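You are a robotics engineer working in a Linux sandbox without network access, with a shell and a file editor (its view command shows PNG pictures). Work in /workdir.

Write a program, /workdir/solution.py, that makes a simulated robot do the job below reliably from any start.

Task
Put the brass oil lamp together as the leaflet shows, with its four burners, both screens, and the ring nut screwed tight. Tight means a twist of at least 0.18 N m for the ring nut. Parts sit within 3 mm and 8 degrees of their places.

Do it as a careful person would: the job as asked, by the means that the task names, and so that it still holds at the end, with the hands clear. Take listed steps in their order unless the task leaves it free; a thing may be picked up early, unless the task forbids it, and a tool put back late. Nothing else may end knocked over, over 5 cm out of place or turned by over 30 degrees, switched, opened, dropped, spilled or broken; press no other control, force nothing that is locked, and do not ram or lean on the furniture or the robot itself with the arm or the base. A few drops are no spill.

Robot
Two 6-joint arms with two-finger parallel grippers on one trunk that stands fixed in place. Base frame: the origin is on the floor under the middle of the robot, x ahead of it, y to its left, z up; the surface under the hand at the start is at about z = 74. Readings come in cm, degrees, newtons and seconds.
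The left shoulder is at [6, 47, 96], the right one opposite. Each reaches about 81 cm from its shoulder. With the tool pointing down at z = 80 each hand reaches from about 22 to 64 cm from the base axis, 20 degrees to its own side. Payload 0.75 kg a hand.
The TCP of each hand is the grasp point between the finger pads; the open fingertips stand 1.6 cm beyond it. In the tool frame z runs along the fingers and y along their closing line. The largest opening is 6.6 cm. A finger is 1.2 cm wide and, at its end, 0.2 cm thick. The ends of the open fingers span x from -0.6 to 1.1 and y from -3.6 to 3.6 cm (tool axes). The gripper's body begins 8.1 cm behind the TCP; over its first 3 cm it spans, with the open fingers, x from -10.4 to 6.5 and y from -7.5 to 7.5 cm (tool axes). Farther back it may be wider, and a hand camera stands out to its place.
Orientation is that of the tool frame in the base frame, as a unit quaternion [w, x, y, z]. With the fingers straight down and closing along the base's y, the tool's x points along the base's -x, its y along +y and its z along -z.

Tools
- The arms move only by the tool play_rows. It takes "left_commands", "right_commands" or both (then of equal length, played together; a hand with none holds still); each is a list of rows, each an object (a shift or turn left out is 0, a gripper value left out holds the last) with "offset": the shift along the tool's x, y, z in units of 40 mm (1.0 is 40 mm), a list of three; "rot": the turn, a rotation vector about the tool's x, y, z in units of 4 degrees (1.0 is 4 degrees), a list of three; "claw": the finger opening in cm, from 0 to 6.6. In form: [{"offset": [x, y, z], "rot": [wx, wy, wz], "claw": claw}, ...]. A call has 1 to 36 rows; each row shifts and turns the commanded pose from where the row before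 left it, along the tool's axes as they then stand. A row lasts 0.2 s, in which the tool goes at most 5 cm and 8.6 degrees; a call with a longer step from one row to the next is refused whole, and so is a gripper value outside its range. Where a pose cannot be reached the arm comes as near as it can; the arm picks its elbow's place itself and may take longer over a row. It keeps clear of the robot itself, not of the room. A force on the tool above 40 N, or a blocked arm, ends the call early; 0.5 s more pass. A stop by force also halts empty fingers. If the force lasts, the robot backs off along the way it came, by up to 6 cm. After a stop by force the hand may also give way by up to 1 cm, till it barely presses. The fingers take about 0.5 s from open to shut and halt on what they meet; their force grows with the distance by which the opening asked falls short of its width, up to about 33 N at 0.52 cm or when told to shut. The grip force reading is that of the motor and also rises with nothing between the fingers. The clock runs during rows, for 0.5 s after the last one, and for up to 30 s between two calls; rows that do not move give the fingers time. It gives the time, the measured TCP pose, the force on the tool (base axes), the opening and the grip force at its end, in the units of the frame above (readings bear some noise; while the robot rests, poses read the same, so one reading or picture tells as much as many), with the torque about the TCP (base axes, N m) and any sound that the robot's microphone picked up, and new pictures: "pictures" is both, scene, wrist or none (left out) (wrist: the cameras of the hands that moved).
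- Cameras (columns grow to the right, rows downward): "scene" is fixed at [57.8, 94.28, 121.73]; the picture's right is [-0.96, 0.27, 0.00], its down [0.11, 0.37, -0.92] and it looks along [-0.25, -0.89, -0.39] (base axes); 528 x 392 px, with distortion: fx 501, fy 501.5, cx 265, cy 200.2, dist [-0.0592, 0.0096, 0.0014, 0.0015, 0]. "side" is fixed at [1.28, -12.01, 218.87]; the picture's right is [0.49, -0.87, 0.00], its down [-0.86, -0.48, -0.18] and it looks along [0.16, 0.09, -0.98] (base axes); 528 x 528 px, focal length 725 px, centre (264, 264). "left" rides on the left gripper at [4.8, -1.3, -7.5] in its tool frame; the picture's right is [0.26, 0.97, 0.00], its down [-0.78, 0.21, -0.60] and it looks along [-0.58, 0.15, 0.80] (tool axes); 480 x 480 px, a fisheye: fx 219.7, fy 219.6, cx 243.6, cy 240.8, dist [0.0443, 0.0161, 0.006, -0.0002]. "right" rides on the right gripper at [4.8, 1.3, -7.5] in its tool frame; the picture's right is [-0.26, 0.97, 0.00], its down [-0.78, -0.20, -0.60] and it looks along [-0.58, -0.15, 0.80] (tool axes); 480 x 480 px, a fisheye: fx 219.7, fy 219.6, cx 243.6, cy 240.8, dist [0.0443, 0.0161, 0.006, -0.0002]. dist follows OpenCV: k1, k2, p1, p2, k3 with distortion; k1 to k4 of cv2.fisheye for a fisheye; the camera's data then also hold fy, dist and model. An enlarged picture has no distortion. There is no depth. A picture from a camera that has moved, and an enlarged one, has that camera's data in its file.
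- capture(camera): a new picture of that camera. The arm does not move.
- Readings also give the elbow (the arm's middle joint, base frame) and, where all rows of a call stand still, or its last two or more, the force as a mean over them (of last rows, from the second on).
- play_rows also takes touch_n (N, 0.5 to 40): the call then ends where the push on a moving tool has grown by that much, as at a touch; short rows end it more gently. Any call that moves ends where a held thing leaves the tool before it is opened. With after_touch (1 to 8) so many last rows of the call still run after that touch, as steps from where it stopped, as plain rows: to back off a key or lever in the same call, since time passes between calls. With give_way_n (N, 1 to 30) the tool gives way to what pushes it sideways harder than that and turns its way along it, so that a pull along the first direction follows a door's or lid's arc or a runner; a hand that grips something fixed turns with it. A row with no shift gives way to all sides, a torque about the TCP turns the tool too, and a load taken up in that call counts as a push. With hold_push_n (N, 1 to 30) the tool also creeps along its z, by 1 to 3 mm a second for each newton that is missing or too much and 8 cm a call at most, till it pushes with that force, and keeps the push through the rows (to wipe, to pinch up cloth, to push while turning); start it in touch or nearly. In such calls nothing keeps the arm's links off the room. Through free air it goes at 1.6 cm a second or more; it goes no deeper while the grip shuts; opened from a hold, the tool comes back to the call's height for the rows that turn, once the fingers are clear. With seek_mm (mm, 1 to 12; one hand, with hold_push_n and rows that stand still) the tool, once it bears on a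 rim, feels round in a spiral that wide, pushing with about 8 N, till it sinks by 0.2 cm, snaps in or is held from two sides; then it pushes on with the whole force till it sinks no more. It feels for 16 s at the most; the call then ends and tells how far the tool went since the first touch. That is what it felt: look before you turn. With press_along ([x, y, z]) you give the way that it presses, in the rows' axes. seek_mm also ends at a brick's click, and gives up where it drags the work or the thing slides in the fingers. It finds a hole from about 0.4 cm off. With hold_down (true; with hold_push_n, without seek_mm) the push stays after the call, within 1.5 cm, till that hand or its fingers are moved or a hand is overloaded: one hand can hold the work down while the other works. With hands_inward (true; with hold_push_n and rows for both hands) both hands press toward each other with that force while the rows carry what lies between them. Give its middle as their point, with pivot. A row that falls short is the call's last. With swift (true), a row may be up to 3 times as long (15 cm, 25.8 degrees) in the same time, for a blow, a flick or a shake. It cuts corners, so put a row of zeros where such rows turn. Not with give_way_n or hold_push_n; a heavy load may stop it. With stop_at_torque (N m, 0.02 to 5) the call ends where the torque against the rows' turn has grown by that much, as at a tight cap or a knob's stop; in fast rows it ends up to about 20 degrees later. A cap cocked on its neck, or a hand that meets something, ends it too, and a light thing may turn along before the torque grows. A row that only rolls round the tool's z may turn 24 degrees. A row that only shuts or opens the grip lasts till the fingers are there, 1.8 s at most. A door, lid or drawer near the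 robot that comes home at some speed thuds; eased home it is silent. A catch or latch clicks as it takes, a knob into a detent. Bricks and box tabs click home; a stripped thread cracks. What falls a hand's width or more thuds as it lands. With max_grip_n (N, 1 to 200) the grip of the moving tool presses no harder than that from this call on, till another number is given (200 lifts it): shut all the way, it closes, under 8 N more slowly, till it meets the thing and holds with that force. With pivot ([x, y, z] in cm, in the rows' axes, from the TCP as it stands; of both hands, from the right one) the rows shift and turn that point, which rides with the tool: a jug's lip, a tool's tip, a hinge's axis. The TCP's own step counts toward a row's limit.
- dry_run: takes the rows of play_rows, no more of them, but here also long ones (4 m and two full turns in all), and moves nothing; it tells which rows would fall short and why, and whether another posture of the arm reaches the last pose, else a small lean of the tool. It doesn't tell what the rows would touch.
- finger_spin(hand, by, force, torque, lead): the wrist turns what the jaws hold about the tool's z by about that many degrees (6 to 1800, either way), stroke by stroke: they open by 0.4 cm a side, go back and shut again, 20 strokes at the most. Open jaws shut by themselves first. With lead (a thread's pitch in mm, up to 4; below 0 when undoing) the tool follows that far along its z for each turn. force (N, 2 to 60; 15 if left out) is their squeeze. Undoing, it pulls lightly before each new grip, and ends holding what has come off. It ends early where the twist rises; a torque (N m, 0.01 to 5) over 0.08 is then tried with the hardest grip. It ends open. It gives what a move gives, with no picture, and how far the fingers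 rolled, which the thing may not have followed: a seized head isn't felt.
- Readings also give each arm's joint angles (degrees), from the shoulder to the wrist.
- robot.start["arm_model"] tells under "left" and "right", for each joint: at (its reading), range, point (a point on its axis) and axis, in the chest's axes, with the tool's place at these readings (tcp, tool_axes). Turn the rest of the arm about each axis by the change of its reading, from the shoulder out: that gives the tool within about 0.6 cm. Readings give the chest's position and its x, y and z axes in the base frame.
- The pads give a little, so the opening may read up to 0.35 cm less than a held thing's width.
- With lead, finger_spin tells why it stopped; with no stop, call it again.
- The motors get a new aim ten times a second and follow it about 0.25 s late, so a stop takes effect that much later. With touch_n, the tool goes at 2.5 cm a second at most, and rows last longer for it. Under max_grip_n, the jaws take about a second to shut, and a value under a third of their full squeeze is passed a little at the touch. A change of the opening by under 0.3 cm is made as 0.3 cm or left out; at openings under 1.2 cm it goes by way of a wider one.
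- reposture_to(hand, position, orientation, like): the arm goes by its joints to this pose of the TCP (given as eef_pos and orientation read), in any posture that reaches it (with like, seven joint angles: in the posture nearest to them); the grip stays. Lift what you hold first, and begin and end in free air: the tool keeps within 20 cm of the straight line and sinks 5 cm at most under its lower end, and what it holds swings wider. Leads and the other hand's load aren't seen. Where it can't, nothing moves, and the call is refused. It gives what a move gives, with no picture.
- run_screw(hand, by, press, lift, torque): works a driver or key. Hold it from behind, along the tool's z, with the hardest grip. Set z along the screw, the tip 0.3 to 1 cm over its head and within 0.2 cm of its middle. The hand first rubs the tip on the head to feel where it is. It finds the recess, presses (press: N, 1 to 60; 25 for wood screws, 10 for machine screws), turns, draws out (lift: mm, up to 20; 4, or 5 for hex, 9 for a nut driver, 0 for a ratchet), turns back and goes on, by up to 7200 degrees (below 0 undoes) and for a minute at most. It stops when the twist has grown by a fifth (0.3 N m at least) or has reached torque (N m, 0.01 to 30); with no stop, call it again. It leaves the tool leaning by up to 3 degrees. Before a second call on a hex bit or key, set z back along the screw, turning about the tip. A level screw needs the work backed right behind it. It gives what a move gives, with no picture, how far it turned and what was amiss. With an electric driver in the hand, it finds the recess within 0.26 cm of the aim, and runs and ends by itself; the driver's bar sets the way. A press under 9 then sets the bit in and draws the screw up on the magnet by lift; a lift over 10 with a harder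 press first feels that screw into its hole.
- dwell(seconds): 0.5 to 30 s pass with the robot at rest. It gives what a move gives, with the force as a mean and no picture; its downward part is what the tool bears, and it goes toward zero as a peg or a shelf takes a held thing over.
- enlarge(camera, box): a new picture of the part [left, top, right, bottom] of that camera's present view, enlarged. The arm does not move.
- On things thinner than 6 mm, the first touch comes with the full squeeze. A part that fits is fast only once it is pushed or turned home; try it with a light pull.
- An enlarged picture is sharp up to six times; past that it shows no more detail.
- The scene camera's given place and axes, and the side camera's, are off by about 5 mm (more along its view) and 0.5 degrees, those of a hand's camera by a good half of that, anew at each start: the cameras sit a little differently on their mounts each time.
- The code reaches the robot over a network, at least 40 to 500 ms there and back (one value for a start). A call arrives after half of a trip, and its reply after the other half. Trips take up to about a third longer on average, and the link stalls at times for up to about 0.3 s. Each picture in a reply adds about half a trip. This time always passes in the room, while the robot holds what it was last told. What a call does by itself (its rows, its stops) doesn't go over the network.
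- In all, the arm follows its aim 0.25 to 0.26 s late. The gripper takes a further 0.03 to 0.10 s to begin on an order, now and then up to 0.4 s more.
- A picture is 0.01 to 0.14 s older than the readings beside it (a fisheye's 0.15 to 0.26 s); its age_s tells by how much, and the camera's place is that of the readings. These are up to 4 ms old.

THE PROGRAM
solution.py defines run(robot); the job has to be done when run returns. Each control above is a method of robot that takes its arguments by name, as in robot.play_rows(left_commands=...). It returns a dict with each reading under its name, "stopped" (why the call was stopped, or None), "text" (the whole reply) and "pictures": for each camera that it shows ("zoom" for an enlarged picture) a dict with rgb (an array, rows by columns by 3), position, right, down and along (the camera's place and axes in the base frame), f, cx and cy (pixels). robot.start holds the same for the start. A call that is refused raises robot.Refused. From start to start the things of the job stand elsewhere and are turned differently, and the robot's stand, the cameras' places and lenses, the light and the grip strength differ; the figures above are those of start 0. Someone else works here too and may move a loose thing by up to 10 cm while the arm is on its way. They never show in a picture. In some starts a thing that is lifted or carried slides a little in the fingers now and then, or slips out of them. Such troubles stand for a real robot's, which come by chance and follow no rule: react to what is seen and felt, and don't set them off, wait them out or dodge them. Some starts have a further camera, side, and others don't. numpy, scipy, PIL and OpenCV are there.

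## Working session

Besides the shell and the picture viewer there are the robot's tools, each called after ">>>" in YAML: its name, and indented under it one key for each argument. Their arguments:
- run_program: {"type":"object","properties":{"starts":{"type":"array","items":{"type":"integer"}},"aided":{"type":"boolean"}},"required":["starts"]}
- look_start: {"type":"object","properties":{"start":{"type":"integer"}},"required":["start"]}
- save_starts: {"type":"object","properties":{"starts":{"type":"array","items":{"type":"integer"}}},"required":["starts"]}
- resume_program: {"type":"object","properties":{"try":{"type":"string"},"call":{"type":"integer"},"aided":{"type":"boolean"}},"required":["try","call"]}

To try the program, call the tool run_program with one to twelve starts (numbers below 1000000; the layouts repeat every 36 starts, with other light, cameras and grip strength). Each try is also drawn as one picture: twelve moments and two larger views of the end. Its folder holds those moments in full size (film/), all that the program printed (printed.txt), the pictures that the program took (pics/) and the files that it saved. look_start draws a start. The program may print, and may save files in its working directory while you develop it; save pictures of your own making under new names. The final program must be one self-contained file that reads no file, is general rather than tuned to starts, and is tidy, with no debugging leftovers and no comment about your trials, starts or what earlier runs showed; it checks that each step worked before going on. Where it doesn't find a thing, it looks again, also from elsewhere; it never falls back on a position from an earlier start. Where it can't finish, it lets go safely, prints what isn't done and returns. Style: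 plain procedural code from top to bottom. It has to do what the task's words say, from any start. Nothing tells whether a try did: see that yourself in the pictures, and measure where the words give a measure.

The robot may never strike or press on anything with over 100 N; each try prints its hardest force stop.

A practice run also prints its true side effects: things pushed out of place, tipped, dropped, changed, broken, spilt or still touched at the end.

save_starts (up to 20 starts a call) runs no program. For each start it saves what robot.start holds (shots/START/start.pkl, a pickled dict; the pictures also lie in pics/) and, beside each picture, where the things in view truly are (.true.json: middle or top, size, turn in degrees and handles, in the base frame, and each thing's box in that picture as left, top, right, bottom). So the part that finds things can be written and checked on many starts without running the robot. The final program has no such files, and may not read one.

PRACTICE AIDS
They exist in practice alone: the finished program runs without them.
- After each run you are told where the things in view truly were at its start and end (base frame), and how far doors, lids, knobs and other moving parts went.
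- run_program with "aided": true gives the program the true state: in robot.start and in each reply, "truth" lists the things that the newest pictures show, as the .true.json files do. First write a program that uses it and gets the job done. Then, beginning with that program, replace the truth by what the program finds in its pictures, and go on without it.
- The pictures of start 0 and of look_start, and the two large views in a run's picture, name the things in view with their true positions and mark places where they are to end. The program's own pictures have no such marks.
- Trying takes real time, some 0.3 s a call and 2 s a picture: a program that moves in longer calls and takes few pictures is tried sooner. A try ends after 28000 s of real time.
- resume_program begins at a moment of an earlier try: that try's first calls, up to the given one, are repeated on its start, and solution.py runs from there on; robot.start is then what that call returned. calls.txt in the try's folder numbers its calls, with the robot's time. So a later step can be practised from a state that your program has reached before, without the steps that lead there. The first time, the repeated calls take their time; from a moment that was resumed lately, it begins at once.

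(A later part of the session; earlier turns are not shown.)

```bash
cd /workdir; ls; ls src dev; wc -l src/*.py; cat src/build.sh; cat src/a_geometry.py
```

```text
dev
pics
runs
shots
solution.py
src
start0
dev:
P1.pkl
camerr.pkl
ctx.sh
e1.py
e2.py
e3.py
f1.py
f2.py
f3.py
f4.py
f5.py
f6.py
f7.py
f8.py
fit_bracket.png
fit_burner.png
fit_dish.png
fit_font.png
fit_foot.png
fit_lid.png
fit_nut.png
fit_spacer.png
fit_stem.png
g.png
g1.py
g2.png
g_handle_old.txt
grid.py
h1.py
j1.py
j2.py
j3.py
j4.py
j5.py
k1.py
k2.py
kin.py
lay.png
leaf.png
lib.py
m_scene.png
m_side.png
models0.py
mont.py
o1.txt
o2.txt
p1.py
p2.py
p3.py
p_2.txt
p_23.txt
pic.py
r1.py
r2.py
r3.py
r4.py
replay.py
s1.py
s2.py
s3.py
s4.py
s5.py
truth.py
vis0.py

src:
a_geometry.py
b_filter.py
build.sh
c_vision.py
d_motion.py
e_survey.py
f_plan.py
g_handle.py
h_main.py
x_cal.py
x_fr.py
x_hand.py
x_j1.py
x_j2.py
x_run.py
x_survey.py
x_t1.py
x_t2.py
z_debug.py
   245 src/a_geometry.py
   114 src/b_filter.py
   283 src/c_vision.py
   231 src/d_motion.py
   198 src/e_survey.py
   259 src/f_plan.py
   353 src/g_handle.py
   108 src/h_main.py
    44 src/x_cal.py
    24 src/x_fr.py
    13 src/x_hand.py
    14 src/x_j1.py
    21 src/x_j2.py
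     7 src/x_run.py
     7 src/x_survey.py
    17 src/x_t1.py
    72 src/x_t2.py
   106 src/z_debug.py
  2116 total
#!/bin/bash
cd /workdir/src; cat [a-h]_*.py > /workdir/solution.py
if [ -n "$1" ]; then cat z_debug.py $1 >> /workdir/solution.py; fi
python -c "import ast;ast.parse(open('/workdir/solution.py').read())"; wc -l /workdir/solution.py
"""Puts the brass oil lamp together with two arms and their hand cameras.

Lengths are in cm and angles in radians unless degrees are named. Poses are 4 x 4 matrices.
One Kalman filter holds the arms' joint offsets, the camera mounts and the pose of every part;
it is fed by fitting the parts' outlines to the edges in enlarged pictures.
"""
import cv2
import numpy as np
from scipy.spatial.transform import Rotation

TABLE = 74.0
HANDS = ("left", "right")
OTHER = {"left": "right", "right": "left"}
OPEN = 6.6


class Trouble(Exception):
    """A step did not work out."""


# ---------------------------------------------------------------- poses

def rot_x(a):
    return np.array([[1, 0, 0], [0, np.cos(a), -np.sin(a)], [0, np.sin(a), np.cos(a)]])


def rot_y(a):
    return np.array([[np.cos(a), 0, np.sin(a)], [0, 1, 0], [-np.sin(a), 0, np.cos(a)]])


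def rot_z(a):
    return np.array([[np.cos(a), -np.sin(a), 0], [np.sin(a), np.cos(a), 0], [0, 0, 1]])


def rotation(vector):
    return cv2.Rodrigues(np.array(vector, float))[0]


def rotation_vector(matrix):
    return Rotation.from_matrix(matrix).as_rotvec()


def frame(position=(0, 0, 0), axes=np.eye(3)):
    pose = np.eye(4)
    pose[:3, :3], pose[:3, 3] = axes, position
    return pose


def inverse(pose):
    return frame(-pose[:3, :3].T @ pose[:3, 3], pose[:3, :3].T)


def apply(pose, points):
    return np.asarray(points) @ pose[:3, :3].T + pose[:3, 3]


def nudged(pose, twist):
    """The pose shifted by twist[:3] and turned about its own origin by twist[3:]."""
    return frame(pose[:3, 3] + twist[:3], rotation(twist[3:]) @ pose[:3, :3])


def difference(to, start):
    return np.r_[to[:3, 3] - start[:3, 3], rotation_vector(to[:3, :3] @ start[:3, :3].T)]


def raised(pose, height):
    return frame(pose[:3, 3] + (0, 0, height), pose[:3, :3])


def turned(degrees):
    return frame(axes=rot_z(np.radians(degrees)))


def pointing(azimuth, tilt):
    """Tool axes that lean by tilt degrees from straight down toward the azimuth, the jaws level."""
    return rot_z(np.radians(azimuth)) @ rot_y(np.pi - np.radians(tilt))


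def heading(vector):
    return np.degrees(np.arctan2(vector[1], vector[0]))


def angle_between(a, b):
    return np.degrees(np.arccos(np.clip(unit(a) @ unit(b), -1, 1)))


def unit(vectors):
    return vectors / (np.linalg.norm(vectors, axis=-1, keepdims=True) + 1e-12)


def length(vector):
    return float(np.linalg.norm(vector))


# ---------------------------------------------------------------- arms

SHOULDER = {"left": np.array([6.0, 47, 96]), "right": np.array([6.0, -47, 96])}
UPPER_ARM, FOREARM, WRIST_TO_TCP, ELBOW_BEND = 30.59, 30.0, 19.97, np.radians(11.31)
LOWEST = np.radians([-150, -100, 20, -150, 12, -171])
HIGHEST = np.radians([150, 69.3, 170, 150, 123, 171])


def arm_frames(hand, q):
    """The frames of the six joints, and last that of the tool."""
    waist = rot_z(q[0])
    elbow = SHOULDER[hand] + waist @ rot_y(q[1] + ELBOW_BEND)[:, 2] * UPPER_ARM
    forearm = waist @ rot_y(q[1] + q[2])
    wrist = elbow + forearm[:, 2] * FOREARM
    rolled = forearm @ rot_z(q[3])
    tool = rolled @ rot_y(q[4]) @ rot_z(q[5])
    points = np.array([SHOULDER[hand], SHOULDER[hand], elbow, elbow, wrist, wrist])
    axes = np.array([waist[:, 2], waist[:, 1], waist[:, 1], forearm[:, 2], rolled[:, 1], tool[:, 2]])
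    return points, axes, frame(wrist + tool[:, 2] * WRIST_TO_TCP, tool)


def forward(hand, q):
    return arm_frames(hand, q)[2]


def solve_joints(hand, tool):
    """Joint angles for a tool pose, or None if the wrist is too far away."""
    wrist = tool[:3, 3] - tool[:3, 2] * WRIST_TO_TCP - SHOULDER[hand]
    reach = length(wrist)
    if not 5 < reach < UPPER_ARM + FOREARM:
        return None
    waist = np.arctan2(wrist[1], wrist[0])
    at_shoulder = np.arccos((UPPER_ARM ** 2 + reach ** 2 - FOREARM ** 2) / (2 * UPPER_ARM * reach))
    at_elbow = np.arccos((UPPER_ARM ** 2 + FOREARM ** 2 - reach ** 2) / (2 * UPPER_ARM * FOREARM))
    shoulder = np.arctan2(np.hypot(wrist[0], wrist[1]), wrist[2]) - at_shoulder - ELBOW_BEND
    elbow = np.pi - at_elbow + ELBOW_BEND
    rest = (rot_z(waist) @ rot_y(shoulder + elbow)).T @ tool[:3, :3]
    return np.array([waist, shoulder, elbow, np.arctan2(rest[1, 2], rest[0, 2]),
                     np.arccos(np.clip(rest[2, 2], -1, 1)), np.arctan2(rest[2, 1], -rest[2, 0])])


# ---------------------------------------------------------------- shapes

def lathe(profile, sides=32, at=(0, 0, 0)):
    angles = np.arange(sides) * 2 * np.pi / sides
    return np.array([np.c_[r * np.cos(angles), r * np.sin(angles), np.full(sides, z)] for r, z in profile]) + at


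def bored(profile, sides=32):
    """A turned part with the hole for the lamp's rod."""
    return lathe([(0.44, 1), (0.44, 0), *profile, (0.44, profile[-1][1]), (0.44, 1)], sides)


def prism(sections):
    """Rectangles (x0, x1, y0, y1) stacked at heights z."""
    return np.array([[(x1, y1, z), (x0, y1, z), (x0, y0, z), (x1, y0, z)] for x0, x1, y0, y1, z in sections], float)


def block(x0, x1, y0, y1, z0, z1):
    x, y = (x0 + x1) / 2, (y0 + y1) / 2
    return prism([(x, x, y, y, z0), (x0, x1, y0, y1, z0), (x0, x1, y0, y1, z1), (x, x, y, y, z1)])


def beam(sections):
    """A bar along x with sections (x, half width, bottom, top)."""
    return np.array([[(x, w, low), (x, w, high), (x, -w, high), (x, -w, low)] for x, w, low, high in sections], float)


def copies(solids, count):
    return [solid @ rot_z(2 * np.pi * k / count).T for k in range(count) for solid in solids]


def mesh(*solids):
    """Quads, edges and surface points of solids that are given as stacked rings."""
    vertices, faces, edges, beside = [], [], [], []
    for rings in solids:
        count, n = rings.shape[:2]
        first_vertex, first_face = len(vertices), len(faces)
        closed = np.allclose(rings[0], rings[-1])
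        vertices += list(rings.reshape(-1, 3))
        for i in range(count - 1):
            for j in range(n):
                a, b, face = first_vertex + i * n + j, first_vertex + i * n + (j + 1) % n, first_face + i * n + j
                faces.append((a, b, b + n, a + n))
                edges.append((a, a + n))
                beside.append((face, first_face + i * n + (j - 1) % n))
                if i or closed:
                    edges.append((a, b))
                    beside.append((face, first_face + (i - 1) % (count - 1) * n + j))
    vertices, faces, edges, beside = map(np.array, (vertices, faces, edges, beside))
    quads = vertices[faces]
    areas = np.cross(quads[:, 2] - quads[:, 0], quads[:, 3] - quads[:, 1]) / 2
    normals, sizes = unit(areas), np.cumsum(np.linalg.norm(areas, axis=1))
    chosen = quads[np.searchsorted(sizes, np.linspace(0, sizes[-1], 402)[1:-1])]
    s, t = (np.arange(400)[:, None] * k % 1 for k in (0.755, 0.570))
    cloud = (chosen[:, 0] * (1 - s) + chosen[:, 1] * s) * (1 - t) + (chosen[:, 3] * (1 - s) + chosen[:, 2] * s) * t
    middle = (vertices.max(0) + vertices.min(0)) / 2
    return {"vertices": vertices, "faces": faces, "edges": edges, "beside": beside, "normals": normals,
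            "centres": quads.mean(1), "sharp": (normals[beside[:, 0]] * normals[beside[:, 1]]).sum(1) < 0.7,
            "cloud": cloud, "middle": middle, "radius": np.linalg.norm(vertices - middle, axis=1).max()}


ROD_TOP, SOCKET_RADIUS, SLOT_RADIUS = 21.1, 6.2, 7.5
SCREEN_HALF = [(0.8, 1.65), (2.0, 2.2), (2.8, 4.0), (2.7, 6.0), (1.4, 6.95)]
SCREEN_RIM = np.array(SCREEN_HALF + [(0, 7.3)] + [(-y, z) for y, z in SCREEN_HALF[::-1]])
SHAPES = {
    "foot": mesh(lathe([(0, 0), (6.2, 0), (6.2, 0.55), (1.6, 1.75), (1.6, 2.55), (0.39, 2.55)], 48),
                 lathe([(0.39, 2.55), (0.39, 8), (0.39, 14), (0.39, 20.65), (0.19, ROD_TOP), (0, ROD_TOP)], 16)),
    "stem": mesh(bored([(1.5, 0), (1.5, 0.39), (1.05, 0.75), (1.58, 1.29), (1.79, 1.84), (1.65, 2.6),
                        (0.83, 3.84), (1.39, 4.2), (1.39, 4.5)])),
    "dish": mesh(bored([(2, 0), (7.59, 0.7), (7.59, 0.92), (1.4, 0.7), (1.4, 2.4)], 48)),
    "font": mesh(bored([(1.6, 0), (2.79, 0.66), (3.3, 2.05), (2.88, 2.92), (2.2, 3.3), (2.2, 4.2)]),
                 *copies([lathe([(0, 1.78), (0.95, 1.78), (0.95, 3.1), (0.5, 3.1), (0.5, 2), (0, 2)], 20,
                                (SOCKET_RADIUS, 0, 0)),
                          beam([(2.4, 0.95, 0.77, 2.68), (5.45, 0.7, 1.61, 2.81)])], 4)),
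    "lid": mesh(bored([(2.4, 0), (2.4, 0.8), (2.2, 1.14), (1.56, 1.56), (0.8, 1.75), (0.5, 1.8)])),
    "bracket": mesh(bored([(1.2, 0), (1.2, 1.5)]),
                    *copies([prism([(-a, a, -b, b, z) for a, b, z in [(0, 0, 0), (0.58, 1.18, 0), (0.58, 1.18, 1.41),
                                    (0.26, 0.86, 1.41), (0.26, 0.86, 0.3), (0, 0, 0.3)]]) + (SLOT_RADIUS, 0, 0),
                             beam([(1.1, 0.45, 0.05, 0.98), (6.92, 0.45, 0.05, 0.98)])], 2)),
    "spacer": mesh(bored([(1.1, 0), (1.1, 0.29), (0.9, 0.58), (1.39, 0.9), (1.39, 1.8), (0.9, 2.12),
                          (1.1, 2.41), (1.1, 2.7)])),
    "nut": mesh(lathe([(0, 1), (0.38, 1), (0.38, 0.2), (0.59, 0), (1.2, 0), (1.2, 1.5), (0.58, 2.08), (0, 2.08)], 12),
                lathe([(1.77 + 0.345 * np.cos(a), 0.345 * np.sin(a)) for a in np.linspace(0, 2 * np.pi, 13)], 28)
                @ rot_x(np.pi / 2).T + (0, 0, 3.9)),
    "burner": mesh(lathe([(0, 0), (0.29, 0), (0.46, 0.2), (0.46, 1.1), (0.8, 1.1), (0.8, 2.2), (0.45, 2.5),
                          (0.26, 2.5), (0.26, 3.08), (0.18, 3.2), (0, 3.2)], 24)),
    "screen": mesh(np.array([np.c_[np.full(11, x), (SCREEN_RIM - (0, 4.5)) * k + (0, 4.5)]
                             for x, k in [(-0.15, 0), (-0.15, 1), (0.15, 1), (0.15, 0)]]),
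                   block(-0.19, 0.19, -0.8, 0.8, 0, 2.2),
                   lathe([(0, -0.2), (0.8, -0.2), (0.8, 0.2), (0, 0.2)], 16) @ rot_y(np.pi / 2).T + (0, 0, 4.6)),
    "holder": mesh(block(-5.75, 5.75, -9.25, 9.25, 0, 1.7)),
    "leaflet": mesh(prism([(x, x + 0.3, -21, 21, z) for x, z in [(0, 0), (6, 8.8), (12, 17.6), (18, 26.5)]])),
}
ROUND = ("foot", "stem", "dish", "lid", "spacer", "burner")
COLOURS = {"lid": "copper", "screen": "screen", "holder": "wood", "leaflet": "paper", "fingers": "dark"}

# A finger as sections (x0, x1, inner face, outer face, z) in the tool frame, and the rest of the hand as boxes.
FINGER = [(-2.4, 2.2, 0.8, 2.9, -8.1), (-2.7, 3.1, 0.75, 2.9, -6.1), (-2.5, 3.0, 0.68, 2.9, -5.3),
          (-2.13, 2.0, 0.56, 2.67, -4.0), (-0.11, 0.89, -0.01, 0.17, 1.6), (0.39, 0.39, 0.08, 0.08, 1.6)]
HAND_BOXES = [(-2.2, 2.2, -7.5, 7.5, -11, -8.1), (2, 6.5, -2.5, 2.5, -10, -7.3), (-10.2, -2, -2.4, 2.4, -11, -9.3),
              (-11.5, -2, -2.4, 2.4, -15, -11), (-3.8, 3.3, -3.3, 3.3, -23, -8.5)]


def fingers(width, sections):
    one = prism([(x0, x1, width / 2 + y0, width / 2 + y1, z) for x0, x1, y0, y1, z in sections])
    return [one, (one * (1, -1, 1))[:, ::-1]]


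def kind(name):
    return name.split()[0]
```

```bash
cd /workdir; cat src/b_filter.py src/c_vision.py
```

```text
# ---------------------------------------------------------------- what is known, and how well

NODES = {}   # name -> parent, pose in the parent's frame, and the six places it has in COVARIANCE
ARMS = {}    # hand -> readings, joint offsets and the pose last commanded
COVARIANCE = np.zeros((6 * 30, 6 * 30))
STRAY = np.r_[[0.12] * 3, np.radians([0.2] * 3)]   # what joint offsets leave unexplained of a tool's pose


def spread(x, y, z, about_x, about_y, about_z):
    return np.r_[x, y, z, np.radians([about_x, about_y, about_z])]


def pose_of(name):
    if name is None:
        return np.eye(4)
    node = NODES[name]
    if kind(name) == "joints":
        arm = ARMS[name.split()[1]]
        return forward(name.split()[1], arm["joints"] + arm["offsets"])
    return pose_of(node["parent"]) @ node["pose"]


def put(name, parent, pose, deviation):
    """Believe a thing to be at a pose in the room, tied to a parent, with deviations in the parent's axes."""
    used = {node["index"].start for other, node in NODES.items() if other != name}
    first = next(i for i in range(0, len(COVARIANCE), 6) if i not in used)
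    index = slice(first, first + 6)
    NODES[name] = {"parent": parent, "pose": inverse(pose_of(parent)) @ pose, "index": index}
    COVARIANCE[index, :] = COVARIANCE[:, index] = 0
    loosen(name, deviation)


def loosen(name, deviation):
    index = NODES[name]["index"]
    COVARIANCE[index, index] += np.diag(np.square(deviation))


def sensitivity(name, point):
    """How the filter's unknowns shift and turn a point that rides with the node."""
    matrix = np.zeros((6, len(COVARIANCE)))
    while name is not None:
        node = NODES[name]
        if kind(name) == "joints":
            arm = ARMS[name.split()[1]]
            points, axes, _ = arm_frames(name.split()[1], arm["joints"] + arm["offsets"])
            matrix[:, node["index"]] = np.c_[np.cross(axes, point - points), axes].T
        else:
            axes = pose_of(node["parent"])[:3, :3]
            lever = np.cross(axes.T, point - pose_of(name)[:3, 3]).T
            matrix[:, node["index"]] = np.block([[axes, lever], [np.zeros((3, 3)), axes]])
        name = node["parent"]
    return matrix


def believe(fit):
    """Take a fit into the filter."""
    cross = COVARIANCE @ fit["sensitivity"].T
    gain = np.linalg.inv(np.eye(6) + fit["information"] @ fit["sensitivity"] @ cross)
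    change = cross @ gain @ fit["pull"]
    COVARIANCE[:] -= cross @ gain @ fit["information"] @ cross.T
    COVARIANCE[:] = (COVARIANCE + COVARIANCE.T) / 2
    for name, node in NODES.items():
        if kind(name) == "joints":
            ARMS[name.split()[1]]["offsets"] += change[node["index"]]
        else:
            node["pose"] = nudged(node["pose"], change[node["index"]])


def read_tool(reply, hand):
    w, x, y, z = reply[hand + "_orientation"]
    return frame(reply[hand + "_eef_pos"], Rotation.from_quat([x, y, z, w]).as_matrix())


def note(reply):
    """Take over the readings. The farther an arm has moved, the less its last stray still holds."""
    for hand, arm in ARMS.items():
        joints = solve_joints(hand, read_tool(reply, hand))
        moved = np.abs(joints - arm["joints"]) @ (1, 1, 1, 0.4, 0.4, 0.2)
        kept = np.exp(-moved / 1.5 - min(10 * moved, 0.04))
        node = NODES[hand]
        node["pose"] = nudged(np.eye(4), kept * difference(node["pose"], np.eye(4)))
        COVARIANCE[node["index"], :] *= kept
        COVARIANCE[:, node["index"]] *= kept
        loosen(hand, STRAY * np.sqrt(1 - kept ** 2))
        arm.update(joints=joints, width=reply[hand + "_gripper_width"], angles=list(reply[hand + "_joint angles"]))
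    return reply


def camera_pose(picture):
    left, _, right = np.linalg.svd(np.c_[picture["right"], picture["down"], picture["along"]])
    return frame(picture["position"], left @ right)


def begin(robot):
    NODES.clear()
    ARMS.clear()
    for hand in HANDS:
        tool, picture = read_tool(robot.start, hand), robot.start["pictures"][hand]
        ARMS[hand] = {"joints": solve_joints(hand, tool), "offsets": np.zeros(6), "command": tool, "lens": picture,
                      "sense": np.zeros(6), "lag": np.zeros((2, 6)), "adrift": True}
        put("joints " + hand, None, np.eye(4), np.radians([1.2, 1.2, 1.2, 2.5, 2.5, 3]))
        put(hand, "joints " + hand, tool, STRAY)
        put("camera " + hand, hand, camera_pose(picture), spread(0.3, 0.3, 0.3, 0.3, 0.3, 0.3))
    note(robot.start)


def things():
    return [name for name in NODES if kind(name) in SHAPES]


def held(hand):
    return next((name for name in things() if NODES[name]["parent"] == hand), None)


# ---------------------------------------------------------------- pictures

def fisheye_radius(picture, angle):
    return angle * np.polyval([*picture["dist"][::-1], 1], angle ** 2)


def pixels(picture, points):
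    """Where points given in the camera's frame show in the picture."""
    x, y, z = np.atleast_2d(points).T
    if picture.get("model") == "fisheye":
        radius = np.hypot(x, y) + 1e-12
        scale = fisheye_radius(picture, np.arctan2(radius, z)) / radius
    else:
        scale = 1 / np.maximum(z, 1e-2)
    return np.c_[picture["cx"] - 0.5 + picture["f"] * x * scale,
                 picture["cy"] - 0.5 + picture.get("fy", picture["f"]) * y * scale]


def rays(picture, places):
    """The directions, in the camera's frame, that places in the picture look along."""
    flat = (np.atleast_2d(places) + 0.5 - (picture["cx"], picture["cy"])) / picture["f"]
    if picture.get("model") != "fisheye":
        return unit(np.c_[flat, np.ones(len(flat))])
    angles = np.linspace(0, 1.5, 300)
    angle = np.interp(np.linalg.norm(flat, axis=1), fisheye_radius(picture, angles), angles)
    return np.c_[unit(flat) * np.sin(angle)[:, None], np.cos(angle)]


def inside(picture, places, border=3):
    return ((places > border) & (places < np.array(picture["rgb"].shape[1::-1]) - 1 - border)).all(1)


def step(value, softness):
    return 0.5 + 0.5 * np.tanh(value / softness / 2)


def prepared(picture, hand):
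    """The picture with a soft mask for each material."""
    smooth = cv2.GaussianBlur(picture["rgb"].astype(np.float32), (0, 0), 0.8)
    red, green, blue = np.moveaxis(smooth, 2, 0)
    yellow, ruddy = np.log(((red + green) / 2 + 4) / (blue + 4)), np.log((red + 4) / (green + 4))
    brass = step(yellow - 1.7 * ruddy - 0.36, 0.04) * step(ruddy + 0.04, 0.02) * step(yellow - 0.45, 0.04)
    shine = step(red - 238, 5) * step(green - 205, 8)
    leaf = step(-ruddy - 0.08, 0.02) * step(yellow - 0.05, 0.03)
    return {**picture, "hand": hand, "smooth": smooth, "brass": np.maximum(brass, shine), "green": leaf,
            "screen": np.maximum(leaf, brass), "wick": step(0.24 - yellow, 0.03) * step(green - 70, 6),
            "copper": step(ruddy - 0.47, 0.03) * (1 - brass), "wood": step(ruddy - 0.29, 0.02) * (1 - brass),
            "paper": step(blue - 105, 8) * step(yellow - 0.02, 0.02) * step(0.3 - yellow, 0.02),
            "dark": step(0.62 - yellow - green / 180, 0.04) * step(72 - green, 6) * (1 - leaf),
            "table": step(yellow - 0.24, 0.03) * step(ruddy - 0.05, 0.02) * step(0.3 - ruddy, 0.02) * (1 - brass)}


def wide_picture(robot, hand):
    return prepared(robot.capture(camera=hand)["pictures"][hand], hand)


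def close_picture(robot, hand, points, margin):
    """An enlarged picture of points in the room and the margin round them, or None if they are out of view."""
    lens, seen = ARMS[hand]["lens"], apply(inverse(pose_of("camera " + hand)), np.atleast_2d(points))
    seen = seen[unit(seen)[:, 2] > 0.55]
    if not len(seen):
        return None
    places = pixels(lens, seen)
    low, high = places.min(0), places.max(0)
    half = int(np.clip((high - low).max() / 2 + margin * lens["f"] / length(seen.mean(0)), 40, 170))
    u, v = np.clip((low + high) / 2, half, np.array(lens["rgb"].shape[1::-1]) - half).astype(int).tolist()
    reply = robot.enlarge(camera=hand, box=[u - half, v - half, u + half, v + half])
    return prepared(reply["pictures"]["zoom"], hand)


# ---------------------------------------------------------------- fitting shapes to pictures

def facing(shape, eye):
    return ((eye - shape["centres"]) * shape["normals"]).sum(1) > 0


def covered(shape, pose, points, gap=0.12):
    """Which points, in the camera's frame, lie more than a gap behind the shape at that pose."""
    result = np.zeros(len(points), bool)
    directions, middle = unit(points), apply(pose, shape["middle"])
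    near = np.nonzero(np.linalg.norm(np.cross(directions, middle), axis=1) < shape["radius"])[0]
    if not len(near):
        return result
    front = facing(shape, inverse(pose)[:3, 3])
    quads, normals = apply(pose, shape["vertices"])[shape["faces"][front]], shape["normals"][front] @ pose[:3, :3].T
    sides = np.cross(np.roll(quads, -1, 1), quads).reshape(-1, 3).astype(np.float32)
    face, ray = np.nonzero((sides @ directions[near].T.astype(np.float32) >= -1e-6).reshape(-1, 4, len(near)).all(1))
    ray = near[ray]
    depth = (normals[face] * quads[face, 0]).sum(1) / np.minimum((normals[face] * directions[ray]).sum(1), -1e-9)
    result[ray[(depth > 0) & (depth < np.linalg.norm(points[ray], axis=1) - gap)]] = True
    return result


def in_view(picture, without=()):
    """Shape, pose in the camera's frame and colour of all that may hide something from a picture's camera."""
    view, hand = inverse(pose_of("camera " + picture["hand"])), picture["hand"]
    bodies = [(SHAPES[kind(name)], view @ pose_of(name), COLOURS.get(kind(name), "brass"))
              for name in things() if name not in without and name != "leaflet"]
    other = fingers(ARMS[OTHER[hand]]["width"], FINGER) + [block(*box) for box in HAND_BOXES]
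    return bodies + [(mesh(*fingers(ARMS[hand]["width"], FINGER)), view @ pose_of(hand), "dark"),
                     (mesh(*other), view @ pose_of(OTHER[hand]), "dark")]


def outline(picture, shape, pose, colour, bodies):
    """Points on the shape's visible edges, the way each edge faces, and whether it stands out from the rest."""
    front = facing(shape, inverse(pose)[:3, 3])[shape["beside"]]
    rim = front[:, 0] != front[:, 1]
    chosen = np.nonzero(rim | (front[:, 0] & shape["sharp"]))[0]
    ends = apply(pose, shape["vertices"])[shape["edges"][chosen]]
    spans = np.linalg.norm(np.cross(unit(ends[:, 0]), unit(ends[:, 1])), axis=1) * picture["f"]
    marks = np.r_[0, np.cumsum(spans)]
    along = np.arange(1, marks[-1], 3.0)
    edge = np.searchsorted(marks, along) - 1
    points = ends[edge, 0] + (ends[edge, 1] - ends[edge, 0]) * ((along - marks[edge]) / spans[edge])[:, None]
    kept = np.nonzero(inside(picture, pixels(picture, points)))[0]
    kept = kept[::1 + len(kept) // 500]
    edge, points = edge[kept], points[kept]
    outward = unit(np.cross(points, ends[edge, 1] - ends[edge, 0]))
    faces = shape["normals"][shape["beside"][chosen[edge]]].sum(1) @ pose[:3, :3].T
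    outward *= np.sign((outward * faces).sum(1))[:, None]
    aside = outward * np.linalg.norm(points, axis=1, keepdims=True) * 4 / picture["f"]
    hidden = covered(shape, pose, points)
    alone = rim[chosen[edge]] & ~covered(shape, pose, points + aside, -99)
    for body, place, material in bodies:
        hidden |= covered(body, place, np.r_[points + aside, points - aside], 0.05).reshape(2, -1).any(0)
        if material == colour:
            alone &= ~covered(body, place, points + aside, -99)
    normals = unit(pixels(picture, points + aside / 100) - pixels(picture, points))
    return apply(inverse(pose), points[~hidden]), normals[~hidden], alone[~hidden]


def nearest_edges(picture, places, normals, alone, colour, blur):
    """How far along each normal the picture's edge lies, and how much that can be trusted."""
    reach = int(3 * blur + 3)
    steps = np.arange(-reach - 3, reach + 4)
    u, v = ((places[:, k, None] + normals[:, k, None] * steps).astype(np.float32) for k in (0, 1))
    colours, mask = (cv2.remap(picture[layer], u, v, cv2.INTER_LINEAR, borderMode=cv2.BORDER_REPLICATE)
                     for layer in ("smooth", colour))
    red, green, blue = np.moveaxis(colours[:, 4:-2] - colours[:, 2:-4], 2, 0)
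    slope = np.sqrt((red + green + blue) ** 2 / 9 + 3 * ((red + green) / 2 - blue) ** 2 + 3 * (red - green) ** 2)
    before, here, after = slope[:, :-2], slope[:, 1:-1], slope[:, 2:]
    offsets = steps[4:-4] + np.clip(0.5 * (before - after) / np.minimum(before - 2 * here + after, -1e-6), -0.5, 0.5)
    within, beyond = mask[:, 1:-7], mask[:, 7:-1]
    likely = np.where(alone[:, None], (0.15 + 0.85 * within) * (1 - 0.7 * beyond),
                      0.5 * (0.15 + 0.85 * np.maximum(within, beyond)))
    weights = (likely * (here >= before) * (here > after) * here ** 2 / (here ** 2 + 144)
               * np.exp(-0.5 * (offsets / blur) ** 2))
    total = weights.sum(1)
    return (weights * offsets).sum(1) / (total + 1e-9), total / (total + 0.15)


def silhouette(picture, shape, pose, shrink=1):
    canvas = np.zeros(np.array(picture["rgb"].shape[:2]) // shrink, np.uint8)
    vertices = apply(pose, shape["vertices"])
    faces = shape["faces"][facing(shape, inverse(pose)[:3, 3])]
    places = np.clip((pixels(picture, vertices) + 0.5) / shrink - 0.5, -2000, 2000)
    for quad in np.round(places * 8).astype(np.int32)[faces[(vertices[faces, 2] > 0.3).all(1)]]:
        cv2.fillConvexPoly(canvas, quad, 1, shift=3)
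    return canvas


def evidence(picture, colour, bodies, depth):
    """A small map: 1 for the colour, -1 for other colours, 0 where something known explains or hides it."""
    size = tuple(np.array(picture["rgb"].shape[1::-1]) // 3)
    result = cv2.resize(2 * picture[colour] - 1, size, interpolation=cv2.INTER_AREA)
    for shape, pose, material in bodies:
        if material == colour or material != "wood" and length(apply(pose, shape["middle"])) < depth + 5:
            result[silhouette(picture, shape, pose, 3) > 0] = 0
    return result


def best_shift(picture, signs, shape, pose, reach):
    """The shift in pixels, up to reach, that lays the shape best on a map of evidence, and how well it lies."""
    body = silhouette(picture, shape, pose, 3).astype(np.float32)
    ring = cv2.dilate(body, np.ones((5, 5), np.uint8)) - body
    if body.sum() < 4 or ring.sum() < 4:
        return np.zeros(2), 0.0
    reach = int(reach / 3) + 1
    scores = cv2.matchTemplate(np.pad(signs, reach), body / body.sum() - ring / ring.sum(), cv2.TM_CCORR) / 2
    v, u = np.unravel_index(scores.argmax(), scores.shape)
    return 3.0 * (np.array([u, v]) - reach), float(scores.max())


def relation(name, hand):
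    """How the filter's unknowns shift and turn a thing as a hand's camera sees it."""
    origin, axes = pose_of(name)[:3, 3], pose_of("camera " + hand)[:3, :3]
    return np.kron(np.eye(2), axes.T) @ (sensitivity(name, origin) - sensitivity("camera " + hand, origin))


def model_error(points, origin):
    """The covariance of what a fit gets wrong however sharp the picture: shapes and edges are not exact."""
    centre = points.mean(0)
    error = np.diag(np.square([0.012 + 0.0006 * length(centre)] * 3 + [0.002 + 0.012 / length(points.std(0))] * 3))
    error[:3, :3] += 0.004 ** 2 * np.outer(centre, centre)
    lever = np.eye(6)
    lever[:3, 3:] = np.cross(np.eye(3), origin - centre).T
    return lever @ error @ lever.T


def fit(picture, name):
    """Fit a part's or the own fingers' outline to a picture, from what the filter believes. None if too little shows."""
    if name in HANDS:
        shape, colour, bodies = mesh(*fingers(ARMS[name]["width"], FINGER)), "dark", []
    else:
        shape, colour, bodies = SHAPES[kind(name)], COLOURS.get(kind(name), "brass"), in_view(picture, [name, *LOST])
    if kind(name) == "burner":
        picture = {**picture, colour: np.maximum(picture[colour], picture["wick"])}
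    start, matrix = inverse(pose_of("camera " + picture["hand"])) @ pose_of(name), relation(name, picture["hand"])
    prior, twist, blur = matrix @ COVARIANCE @ matrix.T, np.zeros(6), None
    for round_ in range(14):
        pose = nudged(start, twist)
        if round_ in (0, 1, 4, 8, 12):
            local, normals, alone = outline(picture, shape, pose, colour, bodies)
            if name in HANDS:
                local, normals, alone = (values[alone & (local[:, 2] > -2.5)] for values in (local, normals, alone))
            if len(local) < 15:
                return None
        points = apply(pose, local)
        places = pixels(picture, points)
        slopes = np.stack([((pixels(picture, points + e) - places) * normals).sum(1) for e in np.eye(3) * 1e-3], 1) * 1e3
        slopes = np.c_[slopes, np.cross(points - pose[:3, 3], slopes)]
        if kind(name) in ROUND:
            slopes[:, 3:] -= np.outer(slopes[:, 3:] @ start[:3, 2], start[:3, 2])
        if blur is None:
            doubt = np.sqrt(np.percentile(((slopes @ prior) * slopes).sum(1), 85))
            blur, shift = np.clip(doubt, 4, 10), np.zeros(2)
            if doubt > 5 and NODES[name]["parent"] in (None, *HANDS):
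                signs = evidence(picture, colour, bodies, length(points.mean(0)))
                shift = best_shift(picture, signs, shape, pose, min(3.5 * doubt, 180))[0]
            offsets, trust = normals @ shift, np.ones(len(places))
        else:
            offsets, trust = nearest_edges(picture, places, normals, alone, colour, blur)
            blur = max(1.5, blur * 0.82)
        noise = (0.7 * blur / 1.5) ** 2 + (0.012 * picture["f"] / points[:, 2]) ** 2
        weights = trust / noise * min(0.2, 25 / len(places))
        swell = 0.3 + 0.015 * picture["f"] / points[:, 2]   # the whole outline may lie that much farther out
        weighed = slopes * weights[:, None]
        weighed -= np.outer(weights * swell, swell @ weighed) / (1 + weights @ swell ** 2)
        information, pull = weighed.T @ slopes, weighed.T @ (offsets + slopes @ twist)
        error = model_error(points, pose[:3, 3])
        push = np.linalg.solve(np.eye(6) + information @ (prior + error), pull)
        twist = (prior + error) @ push
    u, v = np.clip(places - 3 * normals, 0, np.array(picture["rgb"].shape[1::-1]) - 1).round().astype(int).T
    damping = np.linalg.inv(np.eye(6) + information @ error)
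    return {"sensitivity": matrix, "information": damping @ information, "pull": damping @ pull, "places": places,
            "edges": float(np.average(trust, weights=0.3 + alone)), "filled": float(picture[colour][v, u].mean()),
            "surprise": float(np.sqrt(max(push @ twist, 0)))}


def sound(result, surprise=4.5):
    return (result is not None and result["surprise"] < surprise and result["filled"] > 0.55
            and result["edges"] > min(0.5, 0.36 + 0.07 * result["surprise"]))


def observe(picture, name, surprise=4.5):
    """Refine a thing's pose from a picture. True if it is where it was thought to be, None if it doesn't show."""
    result = None if picture is None else fit(picture, name)
    if sound(result, surprise):
        believe(result)
    return None if result is None else sound(result, surprise)


def doubt_about(name, hand):
    """How far off a thing may be from where a hand's camera expects it."""
    matrix = relation(name, hand)[:3]
    return float(np.sqrt(np.linalg.eigvalsh(matrix @ COVARIANCE @ matrix.T)[-1]))


def look(robot, hand, name, surprise=4.5):
    points = apply(pose_of(name), SHAPES[kind(name)]["cloud"])
    return observe(close_picture(robot, hand, points, 0.6 + 2.5 * doubt_about(name, hand)), name, surprise)


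def showing(hand, name):
    """The share of a thing that a hand's camera has in clear view."""
    picture = {"hand": hand}
    points = apply(inverse(pose_of("camera " + hand)) @ pose_of(name), SHAPES[kind(name)]["cloud"][::8])
    clear = unit(points)[:, 2] > 0.6
    for shape, pose, _ in in_view(picture, [name]):
        clear &= ~covered(shape, pose, points)
    return clear.mean()
```

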